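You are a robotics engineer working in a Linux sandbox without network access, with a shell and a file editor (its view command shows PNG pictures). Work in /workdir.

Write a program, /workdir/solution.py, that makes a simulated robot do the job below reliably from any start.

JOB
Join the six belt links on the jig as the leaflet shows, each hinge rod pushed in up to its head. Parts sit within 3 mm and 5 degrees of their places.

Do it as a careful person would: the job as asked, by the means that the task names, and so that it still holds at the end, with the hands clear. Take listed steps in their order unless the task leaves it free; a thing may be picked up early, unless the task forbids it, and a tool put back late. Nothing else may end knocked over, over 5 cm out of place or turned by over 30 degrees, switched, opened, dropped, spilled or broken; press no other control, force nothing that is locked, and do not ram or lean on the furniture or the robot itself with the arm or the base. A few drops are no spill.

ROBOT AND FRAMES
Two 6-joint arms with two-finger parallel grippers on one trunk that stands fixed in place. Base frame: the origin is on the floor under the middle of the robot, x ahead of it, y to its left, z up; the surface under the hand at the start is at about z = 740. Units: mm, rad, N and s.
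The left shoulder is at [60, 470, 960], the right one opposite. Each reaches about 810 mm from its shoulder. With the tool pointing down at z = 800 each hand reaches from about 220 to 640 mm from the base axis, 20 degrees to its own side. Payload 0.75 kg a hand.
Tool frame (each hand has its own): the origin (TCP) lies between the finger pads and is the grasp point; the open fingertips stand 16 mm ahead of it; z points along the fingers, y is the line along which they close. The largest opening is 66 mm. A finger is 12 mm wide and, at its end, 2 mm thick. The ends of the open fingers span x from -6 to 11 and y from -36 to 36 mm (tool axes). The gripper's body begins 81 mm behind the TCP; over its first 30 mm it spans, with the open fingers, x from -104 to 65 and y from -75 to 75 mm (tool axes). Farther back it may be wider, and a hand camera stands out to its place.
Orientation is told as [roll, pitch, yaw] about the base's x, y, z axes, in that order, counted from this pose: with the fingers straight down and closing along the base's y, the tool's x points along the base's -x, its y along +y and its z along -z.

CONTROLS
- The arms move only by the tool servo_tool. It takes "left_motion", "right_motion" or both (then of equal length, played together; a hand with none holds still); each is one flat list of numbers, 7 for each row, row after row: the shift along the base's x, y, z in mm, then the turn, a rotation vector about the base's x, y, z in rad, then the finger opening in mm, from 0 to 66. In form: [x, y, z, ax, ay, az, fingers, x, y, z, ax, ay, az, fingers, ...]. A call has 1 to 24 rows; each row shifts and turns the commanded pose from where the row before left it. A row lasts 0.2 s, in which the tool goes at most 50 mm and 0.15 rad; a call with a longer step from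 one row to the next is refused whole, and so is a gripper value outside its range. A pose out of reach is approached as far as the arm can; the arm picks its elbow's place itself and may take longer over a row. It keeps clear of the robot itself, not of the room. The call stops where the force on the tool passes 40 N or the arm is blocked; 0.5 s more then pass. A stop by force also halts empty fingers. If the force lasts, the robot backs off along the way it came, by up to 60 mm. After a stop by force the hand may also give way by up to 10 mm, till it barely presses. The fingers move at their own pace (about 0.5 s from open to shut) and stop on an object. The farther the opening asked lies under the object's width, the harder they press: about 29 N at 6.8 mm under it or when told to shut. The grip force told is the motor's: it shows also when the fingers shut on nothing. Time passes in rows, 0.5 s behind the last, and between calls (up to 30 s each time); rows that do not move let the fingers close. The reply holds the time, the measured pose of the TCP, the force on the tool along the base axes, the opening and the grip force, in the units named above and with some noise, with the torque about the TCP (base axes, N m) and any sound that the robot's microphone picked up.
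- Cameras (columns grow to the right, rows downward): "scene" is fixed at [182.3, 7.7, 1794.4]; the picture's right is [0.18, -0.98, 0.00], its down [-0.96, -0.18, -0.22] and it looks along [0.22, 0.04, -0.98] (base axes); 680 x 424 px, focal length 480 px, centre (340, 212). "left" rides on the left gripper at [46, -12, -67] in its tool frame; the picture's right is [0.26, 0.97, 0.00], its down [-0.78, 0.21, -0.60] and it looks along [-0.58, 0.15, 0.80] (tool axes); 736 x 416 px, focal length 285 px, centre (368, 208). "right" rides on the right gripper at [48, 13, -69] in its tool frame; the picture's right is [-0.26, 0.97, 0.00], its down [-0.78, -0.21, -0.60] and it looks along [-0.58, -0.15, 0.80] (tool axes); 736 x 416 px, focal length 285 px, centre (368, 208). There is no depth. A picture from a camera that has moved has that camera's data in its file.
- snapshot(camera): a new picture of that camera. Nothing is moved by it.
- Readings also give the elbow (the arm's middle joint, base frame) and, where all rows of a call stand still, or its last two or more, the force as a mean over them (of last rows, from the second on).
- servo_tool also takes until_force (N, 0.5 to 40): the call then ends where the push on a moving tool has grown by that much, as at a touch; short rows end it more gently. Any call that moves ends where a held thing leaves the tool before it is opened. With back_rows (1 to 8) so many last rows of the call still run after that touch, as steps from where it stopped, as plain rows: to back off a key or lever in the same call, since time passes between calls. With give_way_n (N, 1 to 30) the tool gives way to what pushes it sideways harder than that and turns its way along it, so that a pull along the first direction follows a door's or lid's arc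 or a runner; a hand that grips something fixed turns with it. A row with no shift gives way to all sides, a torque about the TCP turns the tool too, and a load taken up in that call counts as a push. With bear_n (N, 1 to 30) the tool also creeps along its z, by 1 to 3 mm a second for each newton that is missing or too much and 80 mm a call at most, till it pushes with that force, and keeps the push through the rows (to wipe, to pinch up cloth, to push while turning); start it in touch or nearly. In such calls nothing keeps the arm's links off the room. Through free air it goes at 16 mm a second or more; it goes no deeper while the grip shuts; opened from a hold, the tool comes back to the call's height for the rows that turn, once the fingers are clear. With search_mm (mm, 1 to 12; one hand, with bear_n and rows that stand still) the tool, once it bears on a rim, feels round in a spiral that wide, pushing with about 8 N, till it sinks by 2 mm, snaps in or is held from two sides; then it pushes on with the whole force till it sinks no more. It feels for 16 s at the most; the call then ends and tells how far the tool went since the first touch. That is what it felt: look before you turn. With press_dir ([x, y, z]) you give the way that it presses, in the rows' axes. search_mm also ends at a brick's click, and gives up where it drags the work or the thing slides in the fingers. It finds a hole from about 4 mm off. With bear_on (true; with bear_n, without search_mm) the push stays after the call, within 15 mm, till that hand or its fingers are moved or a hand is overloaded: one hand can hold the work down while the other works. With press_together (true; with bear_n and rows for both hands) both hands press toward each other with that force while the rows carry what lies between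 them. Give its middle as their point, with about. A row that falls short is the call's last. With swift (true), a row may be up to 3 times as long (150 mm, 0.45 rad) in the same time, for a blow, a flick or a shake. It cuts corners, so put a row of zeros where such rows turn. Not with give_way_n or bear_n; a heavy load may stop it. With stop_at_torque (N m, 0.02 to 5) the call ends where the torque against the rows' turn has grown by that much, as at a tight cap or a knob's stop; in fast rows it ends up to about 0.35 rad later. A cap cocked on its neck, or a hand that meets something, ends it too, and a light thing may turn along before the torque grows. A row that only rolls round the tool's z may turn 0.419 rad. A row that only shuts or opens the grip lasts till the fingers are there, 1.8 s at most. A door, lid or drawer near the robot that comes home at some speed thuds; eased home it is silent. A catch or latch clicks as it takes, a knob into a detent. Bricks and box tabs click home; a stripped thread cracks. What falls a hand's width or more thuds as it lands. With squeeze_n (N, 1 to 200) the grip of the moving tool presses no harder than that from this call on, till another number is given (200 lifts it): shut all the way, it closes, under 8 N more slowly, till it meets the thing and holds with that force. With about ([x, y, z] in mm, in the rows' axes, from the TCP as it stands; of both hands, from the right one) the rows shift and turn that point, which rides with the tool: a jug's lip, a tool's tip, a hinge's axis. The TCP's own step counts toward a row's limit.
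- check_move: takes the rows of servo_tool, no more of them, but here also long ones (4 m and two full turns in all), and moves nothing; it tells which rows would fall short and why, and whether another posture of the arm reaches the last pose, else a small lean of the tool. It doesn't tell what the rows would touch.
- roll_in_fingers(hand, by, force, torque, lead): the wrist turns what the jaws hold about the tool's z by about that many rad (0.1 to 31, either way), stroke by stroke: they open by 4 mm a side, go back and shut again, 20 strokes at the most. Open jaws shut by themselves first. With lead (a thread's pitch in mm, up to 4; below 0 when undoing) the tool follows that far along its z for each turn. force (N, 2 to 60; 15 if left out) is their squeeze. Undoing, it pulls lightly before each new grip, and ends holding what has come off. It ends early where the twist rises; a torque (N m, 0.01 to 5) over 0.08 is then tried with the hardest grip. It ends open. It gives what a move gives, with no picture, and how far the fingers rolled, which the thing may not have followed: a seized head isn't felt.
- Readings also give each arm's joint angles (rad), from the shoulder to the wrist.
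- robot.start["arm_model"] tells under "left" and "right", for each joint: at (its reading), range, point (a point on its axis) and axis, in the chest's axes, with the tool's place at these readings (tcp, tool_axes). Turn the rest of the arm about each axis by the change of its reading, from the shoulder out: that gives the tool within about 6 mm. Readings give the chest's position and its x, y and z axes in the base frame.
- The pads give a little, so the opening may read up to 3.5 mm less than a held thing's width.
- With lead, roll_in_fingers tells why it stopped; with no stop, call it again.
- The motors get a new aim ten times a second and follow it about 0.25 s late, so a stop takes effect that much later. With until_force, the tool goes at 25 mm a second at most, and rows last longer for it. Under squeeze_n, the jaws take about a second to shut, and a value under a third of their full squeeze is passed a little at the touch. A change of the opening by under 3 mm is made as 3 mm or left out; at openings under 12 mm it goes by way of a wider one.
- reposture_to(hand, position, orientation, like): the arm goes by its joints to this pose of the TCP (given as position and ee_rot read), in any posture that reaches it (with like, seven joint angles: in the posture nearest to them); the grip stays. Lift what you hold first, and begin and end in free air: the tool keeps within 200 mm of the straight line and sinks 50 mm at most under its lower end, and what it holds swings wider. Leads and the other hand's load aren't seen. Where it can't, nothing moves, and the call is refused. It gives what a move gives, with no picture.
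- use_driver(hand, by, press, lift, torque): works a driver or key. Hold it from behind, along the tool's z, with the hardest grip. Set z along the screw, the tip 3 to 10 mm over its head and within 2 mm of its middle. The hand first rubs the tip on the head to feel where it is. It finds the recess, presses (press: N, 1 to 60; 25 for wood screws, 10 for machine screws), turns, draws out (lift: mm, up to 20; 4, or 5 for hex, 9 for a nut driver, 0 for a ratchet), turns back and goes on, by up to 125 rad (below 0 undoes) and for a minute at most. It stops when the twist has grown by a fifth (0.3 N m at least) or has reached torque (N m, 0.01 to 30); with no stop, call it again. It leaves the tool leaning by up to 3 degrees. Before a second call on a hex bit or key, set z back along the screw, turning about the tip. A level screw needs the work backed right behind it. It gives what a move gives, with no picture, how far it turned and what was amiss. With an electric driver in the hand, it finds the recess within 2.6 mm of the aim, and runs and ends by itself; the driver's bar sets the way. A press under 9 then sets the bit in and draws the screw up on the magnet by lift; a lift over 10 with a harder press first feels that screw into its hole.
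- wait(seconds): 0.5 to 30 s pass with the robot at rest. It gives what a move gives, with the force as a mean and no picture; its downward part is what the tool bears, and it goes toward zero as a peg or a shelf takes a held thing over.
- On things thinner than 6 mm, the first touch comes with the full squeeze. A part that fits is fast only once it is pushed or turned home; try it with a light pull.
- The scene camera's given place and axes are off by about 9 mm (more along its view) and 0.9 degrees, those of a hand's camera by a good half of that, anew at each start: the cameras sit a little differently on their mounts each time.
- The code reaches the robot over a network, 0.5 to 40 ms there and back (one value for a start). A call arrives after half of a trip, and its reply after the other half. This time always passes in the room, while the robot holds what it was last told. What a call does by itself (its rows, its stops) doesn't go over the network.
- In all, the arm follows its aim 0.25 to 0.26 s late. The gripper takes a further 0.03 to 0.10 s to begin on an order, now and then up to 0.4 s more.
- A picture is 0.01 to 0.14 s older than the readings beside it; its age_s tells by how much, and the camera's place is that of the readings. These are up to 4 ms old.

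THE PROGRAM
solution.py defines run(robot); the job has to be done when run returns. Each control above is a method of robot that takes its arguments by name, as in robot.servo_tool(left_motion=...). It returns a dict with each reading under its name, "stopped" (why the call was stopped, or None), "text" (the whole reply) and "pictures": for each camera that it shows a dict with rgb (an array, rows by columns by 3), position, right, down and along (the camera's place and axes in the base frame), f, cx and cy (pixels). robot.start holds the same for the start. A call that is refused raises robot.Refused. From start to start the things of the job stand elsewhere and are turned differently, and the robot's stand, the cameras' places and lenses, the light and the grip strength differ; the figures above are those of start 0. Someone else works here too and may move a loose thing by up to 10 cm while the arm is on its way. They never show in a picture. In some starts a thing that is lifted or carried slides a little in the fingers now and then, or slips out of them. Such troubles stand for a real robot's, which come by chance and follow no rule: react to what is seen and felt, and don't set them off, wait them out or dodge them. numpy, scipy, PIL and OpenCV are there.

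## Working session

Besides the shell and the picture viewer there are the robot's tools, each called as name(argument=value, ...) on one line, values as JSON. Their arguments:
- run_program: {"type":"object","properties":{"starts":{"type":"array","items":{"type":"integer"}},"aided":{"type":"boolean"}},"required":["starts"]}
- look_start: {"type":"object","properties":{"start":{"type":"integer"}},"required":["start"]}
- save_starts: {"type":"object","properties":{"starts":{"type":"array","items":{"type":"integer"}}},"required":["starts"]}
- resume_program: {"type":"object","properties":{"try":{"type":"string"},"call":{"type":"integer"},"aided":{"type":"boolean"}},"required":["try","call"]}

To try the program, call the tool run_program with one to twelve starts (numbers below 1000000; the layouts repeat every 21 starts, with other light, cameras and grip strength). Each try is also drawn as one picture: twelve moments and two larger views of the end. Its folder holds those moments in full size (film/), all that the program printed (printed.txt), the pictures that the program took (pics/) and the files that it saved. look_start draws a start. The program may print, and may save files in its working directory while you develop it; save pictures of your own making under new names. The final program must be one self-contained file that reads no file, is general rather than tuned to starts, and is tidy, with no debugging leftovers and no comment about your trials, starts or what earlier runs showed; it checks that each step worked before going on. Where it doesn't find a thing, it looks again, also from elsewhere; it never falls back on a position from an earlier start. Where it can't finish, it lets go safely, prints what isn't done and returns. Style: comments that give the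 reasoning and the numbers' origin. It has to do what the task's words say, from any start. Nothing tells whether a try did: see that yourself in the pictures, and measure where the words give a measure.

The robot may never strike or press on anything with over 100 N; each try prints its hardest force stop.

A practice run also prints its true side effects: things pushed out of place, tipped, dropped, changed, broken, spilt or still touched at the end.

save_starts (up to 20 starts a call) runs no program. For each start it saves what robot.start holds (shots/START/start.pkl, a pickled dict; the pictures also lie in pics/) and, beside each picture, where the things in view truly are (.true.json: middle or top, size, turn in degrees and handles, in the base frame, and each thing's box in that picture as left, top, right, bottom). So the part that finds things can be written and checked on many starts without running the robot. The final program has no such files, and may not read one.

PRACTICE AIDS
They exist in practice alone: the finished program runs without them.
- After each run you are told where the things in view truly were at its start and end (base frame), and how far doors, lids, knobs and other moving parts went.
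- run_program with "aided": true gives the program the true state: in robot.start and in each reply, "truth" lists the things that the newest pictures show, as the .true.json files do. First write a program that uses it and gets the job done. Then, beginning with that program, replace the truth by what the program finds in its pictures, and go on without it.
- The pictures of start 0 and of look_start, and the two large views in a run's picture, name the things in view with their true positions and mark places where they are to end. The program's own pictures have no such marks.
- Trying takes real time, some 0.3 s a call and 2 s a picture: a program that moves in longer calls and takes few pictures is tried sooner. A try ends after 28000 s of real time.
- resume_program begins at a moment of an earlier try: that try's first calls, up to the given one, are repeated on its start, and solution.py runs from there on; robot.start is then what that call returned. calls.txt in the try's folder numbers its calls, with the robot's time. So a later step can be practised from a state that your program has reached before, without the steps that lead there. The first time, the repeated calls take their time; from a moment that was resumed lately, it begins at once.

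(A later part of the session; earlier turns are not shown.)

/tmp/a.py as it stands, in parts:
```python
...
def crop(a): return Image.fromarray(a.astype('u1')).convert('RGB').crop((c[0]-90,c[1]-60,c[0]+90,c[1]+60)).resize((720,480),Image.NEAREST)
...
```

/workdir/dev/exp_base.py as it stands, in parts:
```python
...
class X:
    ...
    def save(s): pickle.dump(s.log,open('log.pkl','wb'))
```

run_program(starts=[53,54,55,56,57,58,59,60,61,62,63,64], aided=false)

```text
start 53: the program ran to its end; ended at 1437 s after 702 calls; force stops 0; side effects: none; picture: runs/040_start53/film.png
truly, at the start (base frame, mm): blue belt link middle [300.0, 372.0, 754.0], turned -149.0 degrees; white flight link middle [595.0, 486.0, 765.0], turned 173.0 degrees; blue belt link middle [520.0, 370.0, 754.0], turned 106.0 degrees; yellow marker link middle [299.0, 581.0, 754.0], turned -168.0 degrees; white flight link middle [309.0, 2.0, 765.0], turned -85.0 degrees; blue belt link middle [517.0, 95.0, 754.0], turned -81.0 degrees; hinge rod middle [342.0, -86.0, 769.0], turned -86.0 degrees; hinge rod middle [345.0, -125.0, 769.0], turned -86.0 degrees; hinge rod middle [349.0, -165.0, 769.0], turned -86.0 degrees; hinge rod middle [352.0, -205.0, 769.0], turned -86.0 degrees; hinge rod middle [355.0, -245.0, 769.0], turned -86.0 degrees; notched rod rest middle [358.0, -165.0, 755.0], turned -86.0 degrees; leaflet middle [709.0, -45.0, 873.0], turned -96.0 degrees
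truly, at the end (base frame, mm): blue belt link middle [430.0, -65.0, 799.0], turned 90.0 degrees; white flight link middle [430.0, -15.0, 810.0], turned 91.0 degrees; blue belt link middle [430.0, 85.0, 799.0], turned -89.0 degrees; yellow marker link middle [430.0, 35.0, 799.0], turned 90.0 degrees; white flight link middle [430.0, 135.0, 810.0], turned -89.0 degrees; blue belt link middle [430.0, 185.0, 799.0], turned -89.0 degrees; hinge rod middle [422.0, 60.0, 791.0], turned -90.0 degrees; hinge rod middle [422.0, 110.0, 791.0], turned -89.0 degrees; hinge rod middle [422.0, 160.0, 791.0], turned -89.0 degrees; hinge rod middle [422.0, 10.0, 791.0], turned -90.0 degrees; hinge rod middle [421.0, -40.0, 791.0], turned -90.0 degrees
Done: the six links are joined, and each rod was seen to be in up to its head.

start 54: the program ran to its end; ended at 1319 s after 621 calls; force stops 0; side effects: none; picture: runs/040_start54/film.png
truly, at the start (base frame, mm): blue belt link middle [310.0, 351.0, 754.0], turned 32.0 degrees; white flight link middle [346.0, 173.0, 765.0], turned 20.0 degrees; blue belt link middle [576.0, 166.0, 754.0], turned -155.0 degrees; yellow marker link middle [478.0, 549.0, 754.0], turned -60.0 degrees; white flight link middle [407.0, -51.0, 765.0], turned 162.0 degrees; blue belt link middle [626.0, 356.0, 754.0], turned 127.0 degrees; hinge rod middle [487.0, -212.0, 769.0], turned -117.0 degrees; hinge rod middle [469.0, -248.0, 769.0], turned -117.0 degrees; hinge rod middle [451.0, -283.0, 769.0], turned -117.0 degrees; hinge rod middle [433.0, -319.0, 769.0], turned -117.0 degrees; hinge rod middle [414.0, -355.0, 769.0], turned -117.0 degrees; notched rod rest middle [459.0, -288.0, 755.0], turned -117.0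 degrees
truly, at the end (base frame, mm): blue belt link middle [480.0, -65.0, 799.0], turned -90.0 degrees; white flight link middle [480.0, 135.0, 810.0], turned -90.0 degrees; blue belt link middle [480.0, 185.0, 799.0], turned -90.0 degrees; yellow marker link middle [480.0, 35.0, 799.0], turned 90.0 degrees; white flight link middle [480.0, -15.0, 810.0], turned 90.0 degrees; blue belt link middle [480.0, 85.0, 799.0], turned 90.0 degrees; hinge rod middle [472.0, 61.0, 791.0], turned -90.0 degrees; hinge rod middle [472.0, 111.0, 791.0], turned -90.0 degrees; hinge rod middle [470.0, 160.0, 791.0], turned -90.0 degrees; hinge rod middle [472.0, 11.0, 791.0], turned -90.0 degrees; hinge rod middle [472.0, -40.0, 791.0], turned -90.0 degrees
Done: the six links are joined, and each rod was seen to be in up to its head.

start 55: the program ran to its end; ended at 1544 s after 719 calls; force stops 0; side effects: none; picture: runs/040_start55/film.png
truly, at the start (base frame, mm): blue belt link middle [263.0, 167.0, 754.0], turned -173.0 degrees; white flight link middle [541.0, 229.0, 765.0], turned 157.0 degrees; blue belt link middle [321.0, 338.0, 754.0], turned 21.0 degrees; yellow marker link middle [414.0, 213.0, 754.0], turned 57.0 degrees; white flight link middle [400.0, 48.0, 765.0], turned 146.0 degrees; blue belt link middle [560.0, 391.0, 754.0], turned -91.0 degrees; hinge rod middle [377.0, -179.0, 769.0], turned -98.0 degrees; hinge rod middle [372.0, -219.0, 769.0], turned -98.0 degrees; hinge rod middle [366.0, -259.0, 769.0], turned -98.0 degrees; hinge rod middle [361.0, -298.0, 769.0], turned -98.0 degrees; hinge rod middle [355.0, -338.0, 769.0], turned -98.0 degrees; notched rod rest middle [376.0, -260.0, 755.0], turned -98.0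 degrees; leaflet middle [761.0, 58.0, 873.0], turned -96.0 degrees
truly, at the end (base frame, mm): blue belt link middle [480.0, 86.0, 799.0], turned 90.0 degrees; white flight link middle [480.0, 36.0, 810.0], turned 90.0 degrees; blue belt link middle [480.0, -15.0, 799.0], turned -89.0 degrees; yellow marker link middle [480.0, -65.0, 799.0], turned 90.0 degrees; white flight link middle [480.0, -115.0, 810.0], turned 90.0 degrees; blue belt link middle [480.0, -164.0, 799.0], turned 90.0 degrees; hinge rod middle [472.0, 61.0, 791.0], turned -90.0 degrees; hinge rod middle [471.0, 10.0, 791.0], turned -90.0 degrees; hinge rod middle [472.0, -40.0, 791.0], turned -89.0 degrees; hinge rod middle [472.0, -90.0, 791.0], turned -90.0 degrees; hinge rod middle [472.0, -140.0, 791.0], turned -90.0 degrees
Trying again: the fingers have missed the part
Done: the six links are joined, and each rod was seen to be in up to its head.

start 56: the program ran to its end; ended at 1306 s after 635 calls; force stops 0; side effects: none; picture: runs/040_start56/film.png
truly, at the start (base frame, mm): blue belt link middle [299.0, 583.0, 754.0], turned 125.0 degrees; white flight link middle [311.0, 368.0, 765.0], turned 93.0 degrees; blue belt link middle [419.0, 507.0, 754.0], turned 69.0 degrees; yellow marker link middle [531.0, 305.0, 754.0], turned 160.0 degrees; white flight link middle [373.0, 132.0, 765.0], turned 2.0 degrees; blue belt link middle [677.0, 542.0, 754.0], turned -142.0 degrees; hinge rod middle [492.0, -147.0, 769.0], turned -101.0 degrees; hinge rod middle [484.0, -187.0, 769.0], turned -101.0 degrees; hinge rod middle [476.0, -226.0, 769.0], turned -101.0 degrees; hinge rod middle [469.0, -265.0, 769.0], turned -101.0 degrees; hinge rod middle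 [461.0, -305.0, 769.0], turned -101.0 degrees; notched rod rest middle [486.0, -228.0, 755.0], turned -101.0 degrees; leaflet middle [740.0, 117.0, 873.0], turned -92.0 degrees
truly, at the end (base frame, mm): blue belt link middle [480.0, -65.0, 799.0], turned -90.0 degrees; white flight link middle [480.0, -15.0, 810.0], turned -90.0 degrees; blue belt link middle [480.0, 185.0, 799.0], turned -90.0 degrees; yellow marker link middle [480.0, 35.0, 799.0], turned -90.0 degrees; white flight link middle [480.0, 135.0, 810.0], turned -90.0 degrees; blue belt link middle [480.0, 85.0, 799.0], turned -90.0 degrees; hinge rod middle [472.0, -40.0, 791.0], turned -90.0 degrees; hinge rod middle [472.0, 10.0, 791.0], turned -90.0 degrees; hinge rod middle [471.0, 61.0, 791.0], turned -90.0 degrees; hinge rod middle [472.0, 110.0, 791.0], turned -90.0 degrees; hinge rod middle [472.0, 160.0, 791.0], turned -90.0 degrees
Done: the six links are joined, and each rod was seen to be in up to its head.

start 57: the program ran to its end; ended at 1659 s after 793 calls; force stops 0; side effects: none; picture: runs/040_start57/film.png
truly, at the start (base frame, mm): blue belt link middle [380.0, 240.0, 754.0], turned 114.0 degrees; white flight link middle [393.0, 102.0, 765.0], turned -27.0 degrees; blue belt link middle [581.0, 346.0, 754.0], turned 113.0 degrees; yellow marker link middle [353.0, 445.0, 754.0], turned 0.0 degrees; white flight link middle [332.0, 342.0, 765.0], turned -97.0 degrees; blue belt link middle [545.0, 520.0, 754.0], turned -137.0 degrees; hinge rod middle [468.0, -175.0, 769.0], turned -84.0 degrees; hinge rod middle [472.0, -215.0, 769.0], turned -84.0 degrees; hinge rod middle [477.0, -254.0, 769.0], turned -84.0 degrees; hinge rod middle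 [481.0, -294.0, 769.0], turned -84.0 degrees; hinge rod middle [486.0, -334.0, 769.0], turned -84.0 degrees; notched rod rest middle [486.0, -253.0, 755.0], turned -84.0 degrees
truly, at the end (base frame, mm): blue belt link middle [530.0, 135.0, 799.0], turned 91.0 degrees; white flight link middle [530.0, 85.0, 810.0], turned -89.0 degrees; blue belt link middle [530.0, 35.0, 799.0], turned 91.0 degrees; yellow marker link middle [530.0, -15.0, 799.0], turned 91.0 degrees; white flight link middle [530.0, -65.0, 810.0], turned -89.0 degrees; blue belt link middle [530.0, -115.0, 799.0], turned -90.0 degrees; hinge rod middle [522.0, 110.0, 791.0], turned -89.0 degrees; hinge rod middle [521.0, 60.0, 791.0], turned -89.0 degrees; hinge rod middle [522.0, 10.0, 791.0], turned -89.0 degrees; hinge rod middle [520.0, -40.0, 791.0], turned -89.0 degrees; hinge rod middle [522.0, -90.0, 791.0], turned -90.0 degrees
Done: the six links are joined, and each rod was seen to be in up to its head.

start 58: the program ran to its end; ended at 1674 s after 803 calls; force stops 0; side effects: none; picture: runs/040_start58/film.png
truly, at the start (base frame, mm): blue belt link middle [449.0, 34.0, 754.0], turned 2.0 degrees; white flight link middle [613.0, 51.0, 765.0], turned 140.0 degrees; blue belt link middle [628.0, 176.0, 754.0], turned -30.0 degrees; yellow marker link middle [336.0, 397.0, 754.0], turned -166.0 degrees; white flight link middle [389.0, -76.0, 765.0], turned 166.0 degrees; blue belt link middle [646.0, 288.0, 754.0], turned -94.0 degrees; hinge rod middle [330.0, -174.0, 769.0], turned -95.0 degrees; hinge rod middle [326.0, -214.0, 769.0], turned -95.0 degrees; hinge rod middle [323.0, -254.0, 769.0], turned -95.0 degrees; hinge rod middle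 [319.0, -294.0, 769.0], turned -95.0 degrees; hinge rod middle [315.0, -334.0, 769.0], turned -95.0 degrees; notched rod rest middle [332.0, -255.0, 755.0], turned -95.0 degrees
truly, at the end (base frame, mm): blue belt link middle [530.0, 86.0, 799.0], turned 90.0 degrees; white flight link middle [530.0, -115.0, 810.0], turned 91.0 degrees; blue belt link middle [530.0, -165.0, 799.0], turned -90.0 degrees; yellow marker link middle [530.0, -64.0, 799.0], turned -90.0 degrees; white flight link middle [530.0, 36.0, 810.0], turned -90.0 degrees; blue belt link middle [530.0, -14.0, 799.0], turned -90.0 degrees; hinge rod middle [522.0, 10.0, 791.0], turned -90.0 degrees; hinge rod middle [520.0, 61.0, 791.0], turned -90.0 degrees; hinge rod middle [522.0, -39.0, 791.0], turned -90.0 degrees; hinge rod middle [521.0, -90.0, 791.0], turned -90.0 degrees; hinge rod middle [522.0, -140.0, 791.0], turned -89.0 degrees
Trying again: the part isn't where it was
Done: the six links are joined, and each rod was seen to be in up to its head.

start 59: the program ran to its end; ended at 1444 s after 696 calls; force stops 0; side effects: none; picture: runs/040_start59/film.png
truly, at the start (base frame, mm): blue belt link middle [363.0, 266.0, 754.0], turned 37.0 degrees; white flight link middle [478.0, 466.0, 765.0], turned -43.0 degrees; blue belt link middle [580.0, 323.0, 754.0], turned 94.0 degrees; yellow marker link middle [443.0, 601.0, 754.0], turned 90.0 degrees; white flight link middle [570.0, 211.0, 765.0], turned -175.0 degrees; blue belt link middle [601.0, 514.0, 754.0], turned -77.0 degrees; hinge rod middle [470.0, -156.0, 769.0], turned -86.0 degrees; hinge rod middle [473.0, -196.0, 769.0], turned -86.0 degrees; hinge rod middle [475.0, -236.0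, 769.0], turned -86.0 degrees; hinge rod middle [478.0, -276.0, 769.0], turned -86.0 degrees; hinge rod middle [481.0, -316.0, 769.0], turned -86.0 degrees; notched rod rest middle [485.0, -235.0, 755.0], turned -86.0 degrees
truly, at the end (base frame, mm): blue belt link middle [480.0, 135.0, 799.0], turned -90.0 degrees; white flight link middle [480.0, 35.0, 810.0], turned -90.0 degrees; blue belt link middle [480.0, 235.0, 799.0], turned 90.0 degrees; yellow marker link middle [480.0, 85.0, 799.0], turned 90.0 degrees; white flight link middle [480.0, 185.0, 810.0], turned -90.0 degrees; blue belt link middle [480.0, -15.0, 799.0], turned -90.0 degrees; hinge rod middle [472.0, 160.0, 791.0], turned -90.0 degrees; hinge rod middle [472.0, 10.0, 791.0], turned -90.0 degrees; hinge rod middle [471.0, 110.0, 791.0], turned -90.0 degrees; hinge rod middle [472.0, 60.0, 791.0], turned -90.0 degrees; hinge rod middle [472.0, 210.0, 791.0], turned -90.0 degrees
truly, parts that move: spares box lid flap turns from 90 (shut) to 0 (open) degrees: 0 at the start, 0 to 0 on the way, 0 at the end
Done: the six links are joined, and each rod was seen to be in up to its head.

start 60: the program ran to its end; ended at 1852 s after 787 calls; force stops 0; side effects: none; picture: runs/040_start60/film.png
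truly, at the start (base frame, mm): blue belt link middle [448.0, -27.0, 754.0], turned 43.0 degrees; white flight link middle [571.0, 304.0, 765.0], turned 173.0 degrees; blue belt link middle [348.0, 147.0, 754.0], turned 23.0 degrees; yellow marker link middle [378.0, 454.0, 754.0], turned 166.0 degrees; white flight link middle [633.0, 163.0, 765.0], turned 80.0 degrees; blue belt link middle [732.0, 363.0, 754.0], turned 92.0 degrees; hinge rod middle [584.0, -187.0, 769.0], turned -93.0 degrees; hinge rod middle [582.0, -227.0, 769.0], turned -93.0 degrees; hinge rod middle [579.0, -267.0, 769.0], turned -93.0 degrees; hinge rod middle [577.0, -307.0, 769.0], turned -93.0 degrees; hinge rod middle [574.0, -347.0, 769.0], turned -93.0 degrees; notched rod rest middle [589.0, -267.0, 755.0], turned -93.0 degrees
truly, at the end (base frame, mm): blue belt link middle [530.0, 36.0, 799.0], turned 90.0 degrees; white flight link middle [530.0, -64.0, 810.0], turned -90.0 degrees; blue belt link middle [530.0, 135.0, 799.0], turned -90.0 degrees; yellow marker link middle [530.0, -14.0, 799.0], turned 90.0 degrees; white flight link middle [530.0, 85.0, 810.0], turned 90.0 degrees; blue belt link middle [530.0, -114.0, 799.0], turned 90.0 degrees; hinge rod middle [520.0, 60.0, 791.0], turned -90.0 degrees; hinge rod middle [522.0, 110.0, 791.0], turned -90.0 degrees; hinge rod middle [522.0, 11.0, 791.0], turned -90.0 degrees; hinge rod middle [522.0, -40.0, 791.0], turned -90.0 degrees; hinge rod middle [522.0, -90.0, 791.0], turned -90.0 degrees
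Done: the six links are joined, and each rod was seen to be in up to its head.

start 61: the program ran to its end; ended at 1484 s after 710 calls; force stops 0; side effects: none; picture: runs/040_start61/film.png
truly, at the start (base frame, mm): blue belt link middle [370.0, 213.0, 754.0], turned -175.0 degrees; white flight link middle [434.0, 356.0, 765.0], turned 112.0 degrees; blue belt link middle [333.0, 25.0, 754.0], turned -8.0 degrees; yellow marker link middle [330.0, 523.0, 754.0], turned -119.0 degrees; white flight link middle [617.0, 268.0, 765.0], turned 175.0 degrees; blue belt link middle [646.0, 367.0, 754.0], turned 99.0 degrees; hinge rod middle [402.0, -306.0, 769.0], turned -53.0 degrees; hinge rod middle [427.0, -338.0, 769.0], turned -53.0 degrees; hinge rod middle [451.0, -370.0, 769.0], turned -53.0 degrees; hinge rod middle [475.0, -402.0, 769.0], turned -53.0 degrees; hinge rod middle [499.0, -433.0, 769.0], turned -53.0 degrees; notched rod rest middle [458.0, -364.0, 755.0], turned -53.0 degrees
truly, at the end (base frame, mm): blue belt link middle [480.0, 135.0, 799.0], turned 90.0 degrees; white flight link middle [480.0, 85.0, 810.0], turned -90.0 degrees; blue belt link middle [480.0, 35.0, 799.0], turned 90.0 degrees; yellow marker link middle [480.0, -15.0, 799.0], turned 91.0 degrees; white flight link middle [480.0, -65.0, 810.0], turned 91.0 degrees; blue belt link middle [480.0, -115.0, 799.0], turned -90.0 degrees; hinge rod middle [472.0, -90.0, 791.0], turned -90.0 degrees; hinge rod middle [472.0, -40.0, 791.0], turned -89.0 degrees; hinge rod middle [472.0, 110.0, 791.0], turned -90.0 degrees; hinge rod middle [471.0, 10.0, 791.0], turned -90.0 degrees; hinge rod middle [472.0, 60.0, 791.0], turned -90.0 degrees
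Done: the six links are joined, and each rod was seen to be in up to its head.

start 62: the program ran to its end; ended at 1369 s after 665 calls; force stops 0; side effects: none; picture: runs/040_start62/film.png
truly, at the start (base frame, mm): blue belt link middle [337.0, 311.0, 754.0], turned 89.0 degrees; white flight link middle [417.0, 96.0, 765.0], turned 74.0 degrees; blue belt link middle [514.0, 396.0, 754.0], turned -158.0 degrees; yellow marker link middle [361.0, 474.0, 754.0], turned -20.0 degrees; white flight link middle [442.0, 210.0, 765.0], turned -154.0 degrees; blue belt link middle [715.0, 217.0, 754.0], turned 86.0 degrees; hinge rod middle [398.0, -235.0, 769.0], turned -110.0 degrees; hinge rod middle [385.0, -273.0, 769.0], turned -110.0 degrees; hinge rod middle [371.0, -311.0, 769.0], turned -110.0 degrees; hinge rod middle [357.0, -348.0, 769.0], turned -110.0 degrees; hinge rod middle [343.0, -386.0, 769.0], turned -110.0 degrees; notched rod rest middle [380.0, -314.0, 755.0], turned -110.0 degrees
truly, at the end (base frame, mm): blue belt link middle [530.0, 135.0, 799.0], turned -90.0 degrees; white flight link middle [530.0, 85.0, 810.0], turned 90.0 degrees; blue belt link middle [530.0, 35.0, 799.0], turned 90.0 degrees; yellow marker link middle [530.0, -15.0, 799.0], turned -90.0 degrees; white flight link middle [530.0, -65.0, 810.0], turned -90.0 degrees; blue belt link middle [530.0, -115.0, 799.0], turned -90.0 degrees; hinge rod middle [522.0, -90.0, 791.0], turned -90.0 degrees; hinge rod middle [522.0, -40.0, 791.0], turned -90.0 degrees; hinge rod middle [520.0, 10.0, 791.0], turned -90.0 degrees; hinge rod middle [521.0, 110.0, 791.0], turned -90.0 degrees
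Done: the six links are joined, and each rod was seen to be in up to its head.

start 63: the program ran to its end; ended at 1505 s after 716 calls; force stops 0; side effects: none; picture: runs/040_start63/film.png
truly, at the start (base frame, mm): blue belt link middle [590.0, 338.0, 754.0], turned -174.0 degrees; white flight link middle [424.0, 423.0, 765.0], turned 11.0 degrees; blue belt link middle [384.0, 58.0, 754.0], turned -138.0 degrees; yellow marker link middle [331.0, 224.0, 754.0], turned -14.0 degrees; white flight link middle [559.0, 129.0, 765.0], turned -48.0 degrees; blue belt link middle [486.0, 294.0, 754.0], turned -145.0 degrees; hinge rod middle [415.0, -193.0, 769.0], turned -103.0 degrees; hinge rod middle [406.0, -232.0, 769.0], turned -103.0 degrees; hinge rod middle [396.0, -271.0, 769.0], turned -103.0 degrees; hinge rod middle [387.0, -310.0, 769.0], turned -103.0 degrees; hinge rod middle [378.0, -349.0, 769.0], turned -103.0 degrees; notched rod rest middle [406.0, -273.0, 755.0], turned -103.0 degrees
truly, at the end (base frame, mm): blue belt link middle [480.0, -65.0, 799.0], turned 90.0 degrees; white flight link middle [480.0, -15.0, 810.0], turned -90.0 degrees; blue belt link middle [480.0, 85.0, 799.0], turned -90.0 degrees; yellow marker link middle [480.0, 35.0, 799.0], turned -90.0 degrees; white flight link middle [480.0, 135.0, 810.0], turned -90.0 degrees; blue belt link middle [480.0, 185.0, 799.0], turned 90.0 degrees; hinge rod middle [472.0, -40.0, 791.0], turned -90.0 degrees; hinge rod middle [471.0, 10.0, 791.0], turned -90.0 degrees; hinge rod middle [472.0, 110.0, 791.0], turned -90.0 degrees; hinge rod middle [472.0, 60.0, 791.0], turned -90.0 degrees; hinge rod middle [471.0, 160.0, 791.0], turned -90.0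 degrees
truly, parts that move: spares box lid flap turns from 90 (shut) to 0 (open) degrees: 0 at the start, 0 to 0 on the way, 0 at the end
Trying again: the part isn't where it was
Trying again: the left arm stopped: stopped in row 1 (left hand): the held thing left the tool; the commanded pose is now the measured one
Done: the six links are joined, and each rod was seen to be in up to its head.

start 64: the program ran to its end; ended at 1569 s after 773 calls; force stops 0; side effects: none; picture: runs/040_start64/film.png
truly, at the start (base frame, mm): blue belt link middle [520.0, 430.0, 754.0], turned 131.0 degrees; white flight link middle [559.0, 37.0, 765.0], turned -114.0 degrees; blue belt link middle [559.0, -64.0, 754.0], turned -94.0 degrees; yellow marker link middle [334.0, 396.0, 754.0], turned 43.0 degrees; white flight link middle [397.0, -15.0, 765.0], turned 159.0 degrees; blue belt link middle [523.0, 211.0, 754.0], turned -78.0 degrees; hinge rod middle [425.0, -277.0, 769.0], turned -122.0 degrees; hinge rod middle [404.0, -311.0, 769.0], turned -122.0 degrees; hinge rod middle [383.0, -346.0, 769.0], turned -122.0 degrees; hinge rod middle [362.0, -380.0, 769.0], turned -122.0 degrees; hinge rod middle [341.0, -414.0, 769.0], turned -122.0 degrees; notched rod rest middle [391.0, -351.0, 755.0], turned -122.0 degrees
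truly, at the end (base frame, mm): blue belt link middle [480.0, -164.0, 799.0], turned -90.0 degrees; white flight link middle [480.0, -114.0, 810.0], turned 90.0 degrees; blue belt link middle [480.0, -14.0, 799.0], turned -90.0 degrees; yellow marker link middle [480.0, -64.0, 799.0], turned 90.0 degrees; white flight link middle [480.0, 36.0, 810.0], turned -90.0 degrees; blue belt link middle [480.0, 86.0, 799.0], turned -90.0 degrees; hinge rod middle [472.0, -140.0, 791.0], turned -90.0 degrees; hinge rod middle [472.0, -90.0, 791.0], turned -90.0 degrees; hinge rod middle [472.0, -39.0, 791.0], turned -90.0 degrees; hinge rod middle [470.0, 60.0, 791.0], turned -90.0 degrees; hinge rod middle [472.0, 11.0, 791.0], turned -90.0 degrees
Done: the six links are joined, and each rod was seen to be in up to its head.
```

View /workdir/runs/040_start62/film.png

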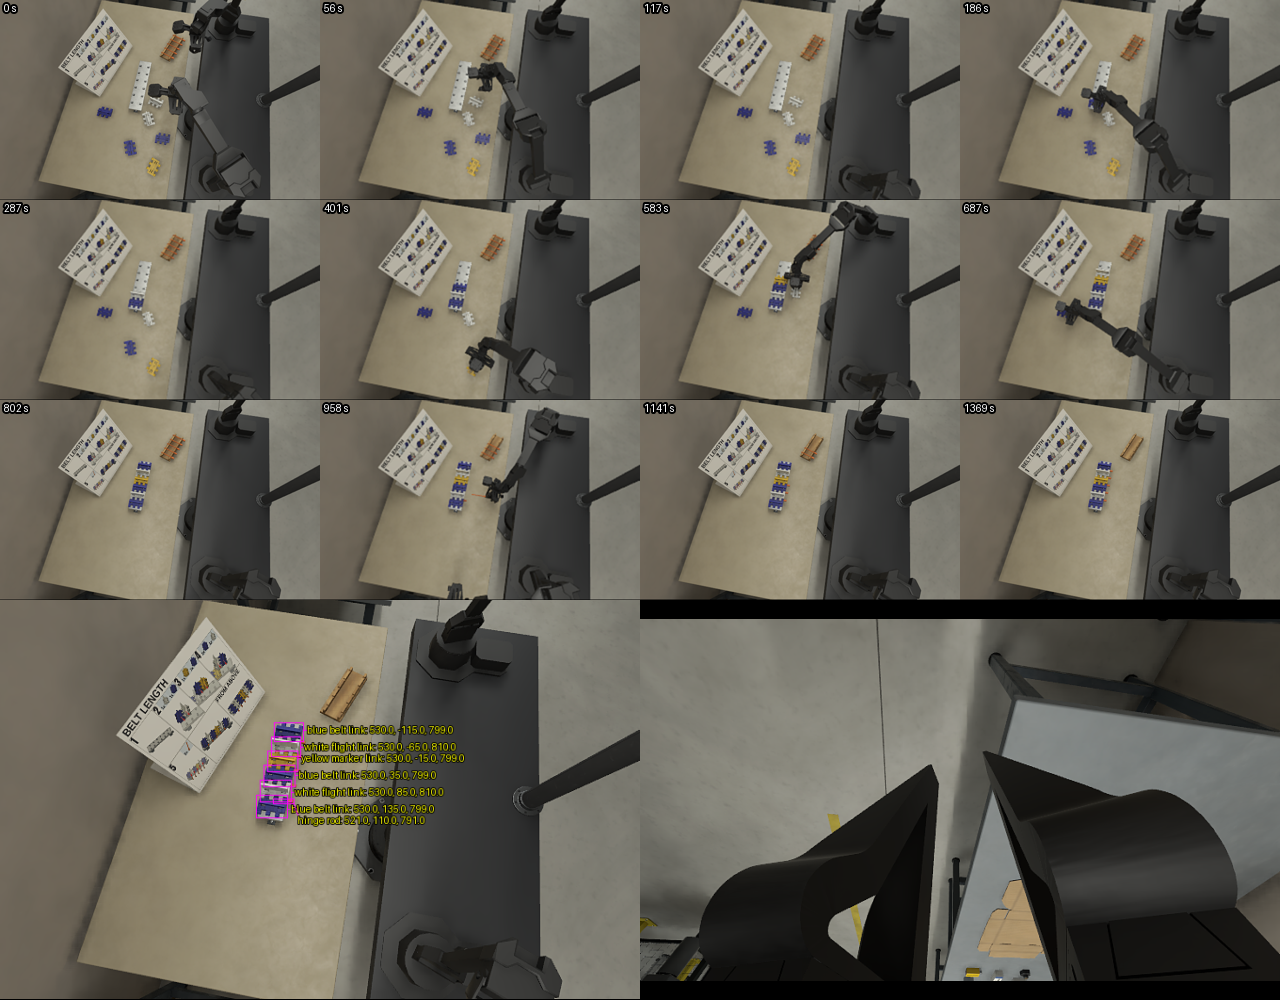

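```bash
cd /workdir && cat dev/lastview.py && ls runs/040_start62 runs/040_start62/film && ls runs/040_start62/pics | tail -8 && tail -5 runs/040_start62/calls.txt | cut -c1-200
```

```text
import sys,glob
from PIL import Image,ImageDraw
run=sys.argv[1]; ims=[]
for s in sys.argv[2:]:
    ps=[p for p in sorted(glob.glob(f'runs/{run}_start{s}/pics/*.png')) if 'scene' not in p]
    im=Image.open(ps[-1]).convert('RGB').rotate(180); ImageDraw.Draw(im).text((3,3),f'{s} {ps[-1][-14:]}',fill='magenta'); ims.append(im)
W=Image.new('RGB',(736*2,416*((len(ims)+1)//2)))
for k,im in enumerate(ims): W.paste(im,(736*(k%2),416*(k//2)))
W.save('my/a.png')
runs/040_start62:
calls.txt
film
film.png
pics
printed.txt
solution.py

runs/040_start62/film:
00_0s.png
01_56s.png
02_117s.png
03_186s.png
04_287s.png
05_401s.png
06_583s.png
07_687s.png
08_802s.png
09_958s.png
10_1141s.png
11_1369s.png
697_left.json
697_left.png
700_right.json
700_right.png
702_left.json
702_left.png
713_left.json
713_left.png
661 1353.6 s servo_tool
662 1354.7 s servo_tool
663 1360.0 s servo_tool
664 1365.3 s servo_tool
665 1369.1 s servo_tool
```

```bash
cd /workdir && ls runs/040_start62/pics/*.png | tail -14 && python - <<'E'
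import glob
from PIL import Image,ImageDraw
ps=[p for p in sorted(glob.glob('runs/040_start62/pics/*.png')) if 'scene' not in p][-4:]
W=Image.new('RGB',(736*2,416*2))
for k,p in enumerate(ps):
    im=Image.open(p).convert('RGB').rotate(180); ImageDraw.Draw(im).text((3,3),p[-14:],fill='magenta')
    W.paste(im,(736*(k%2),416*(k//2)))
W.save('my/a.png')
E
```

```text
runs/040_start62/pics/646_left.png
runs/040_start62/pics/656_left.png
runs/040_start62/pics/664_scene.png
runs/040_start62/pics/670_right.png
runs/040_start62/pics/673_right.png
runs/040_start62/pics/681_right.png
runs/040_start62/pics/687_left.png
runs/040_start62/pics/689_right.png
runs/040_start62/pics/691_left.png
runs/040_start62/pics/695_right.png
runs/040_start62/pics/697_left.png
runs/040_start62/pics/700_right.png
runs/040_start62/pics/702_left.png
runs/040_start62/pics/713_left.png
```

View /workdir/my/a.png

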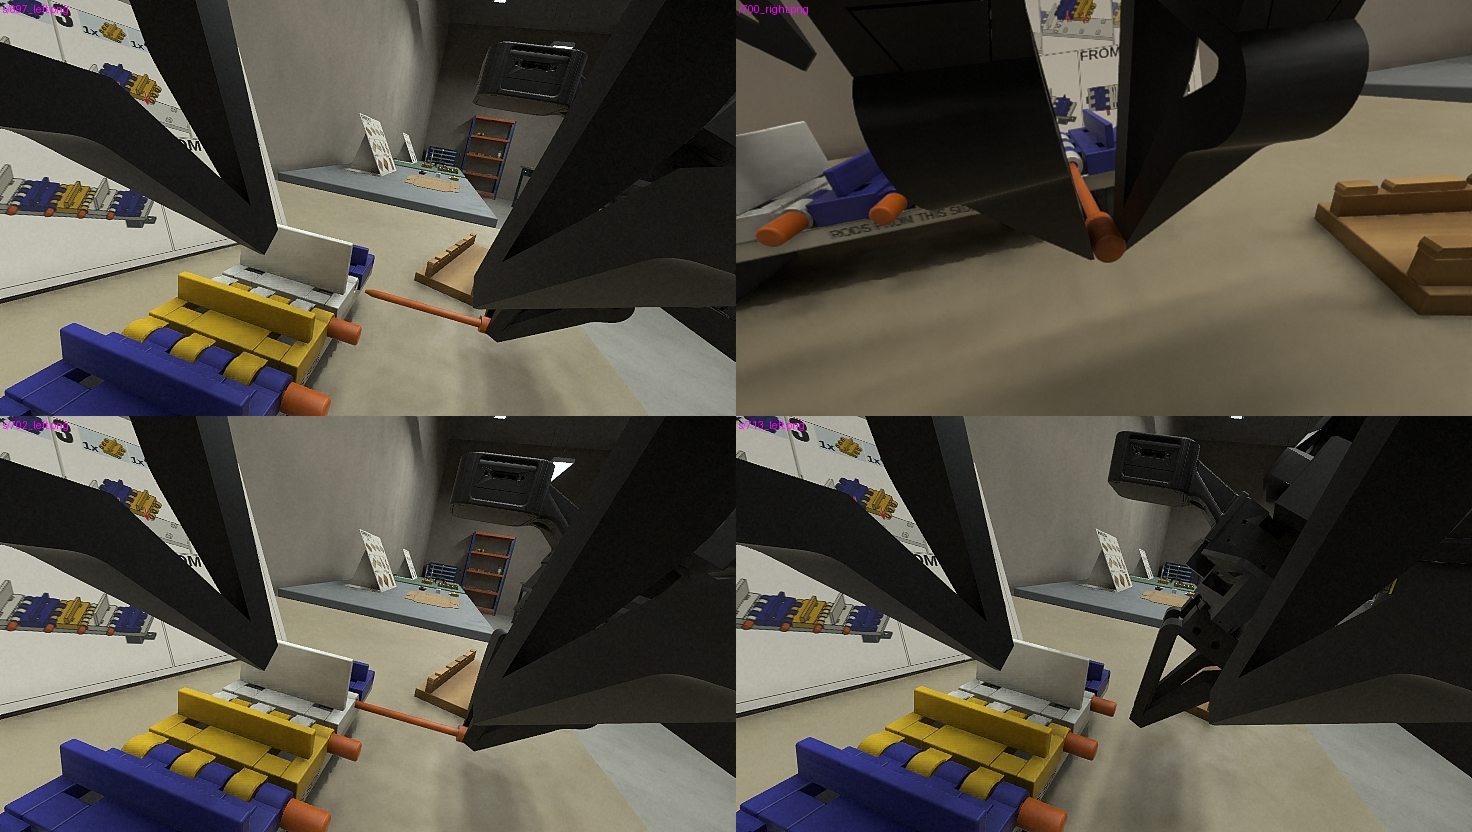

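```bash
cd /workdir && ls runs/040_start62/pics/*.png | tail -62 | xargs -n1 basename | tr '\n' ' ' && python - <<'E'
import glob
from PIL import Image,ImageDraw
ps=sorted(glob.glob('runs/040_start62/pics/*.png'))
# last hand picture before each of the last scene pictures
idx=[k for k,p in enumerate(ps) if 'scene' in p][-5:]
sel=[ps[k-1] for k in idx[1:4]]
W=Image.new('RGB',(736*2,416*2))
for k,p in enumerate(sel):
    im=Image.open(p).convert('RGB').rotate(180); ImageDraw.Draw(im).text((3,3),p[-14:],fill='magenta')
    W.paste(im,(736*(k%2),416*(k//2)))
im=Image.open(ps[idx[-1]]).convert('RGB'); print(im.size)
import json,numpy as np
c=json.load(open(ps[idx[-1]].replace('.png','.json')))
d=np.array([530,10,790])-np.array(c['position'])
u=c['cx']+c['f']*d@c['right']/(d@c['along']); v=c['cy']+c['f']*d@c['down']/(d@c['along'])
W.paste(im.crop((int(u-92),int(v-52),int(u+92),int(v+52))).resize((736,416),Image.LANCZOS),(736,416))
W.save('my/a.png')
E
```

```text
428_right.png 437_right.png 443_left.png 445_right.png 447_left.png 451_right.png 453_left.png 456_right.png 458_left.png 468_left.png 476_scene.png 482_right.png 485_right.png 494_right.png 501_left.png 503_right.png 505_left.png 509_right.png 511_left.png 514_right.png 516_left.png 526_left.png 535_scene.png 541_right.png 544_right.png 553_right.png 559_left.png 562_right.png 564_left.png 568_right.png 570_left.png 574_right.png 576_left.png 579_right.png 581_left.png 591_left.png 600_scene.png 606_right.png 610_right.png 618_right.png 624_left.png 626_right.png 628_left.png 633_right.png 635_left.png 639_right.png 641_left.png 644_right.png 646_left.png 656_left.png 664_scene.png 670_right.png 673_right.png 681_right.png 687_left.png 689_right.png 691_left.png 695_right.png 697_left.png 700_right.png 702_left.png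 713_left.png (680, 424)
```

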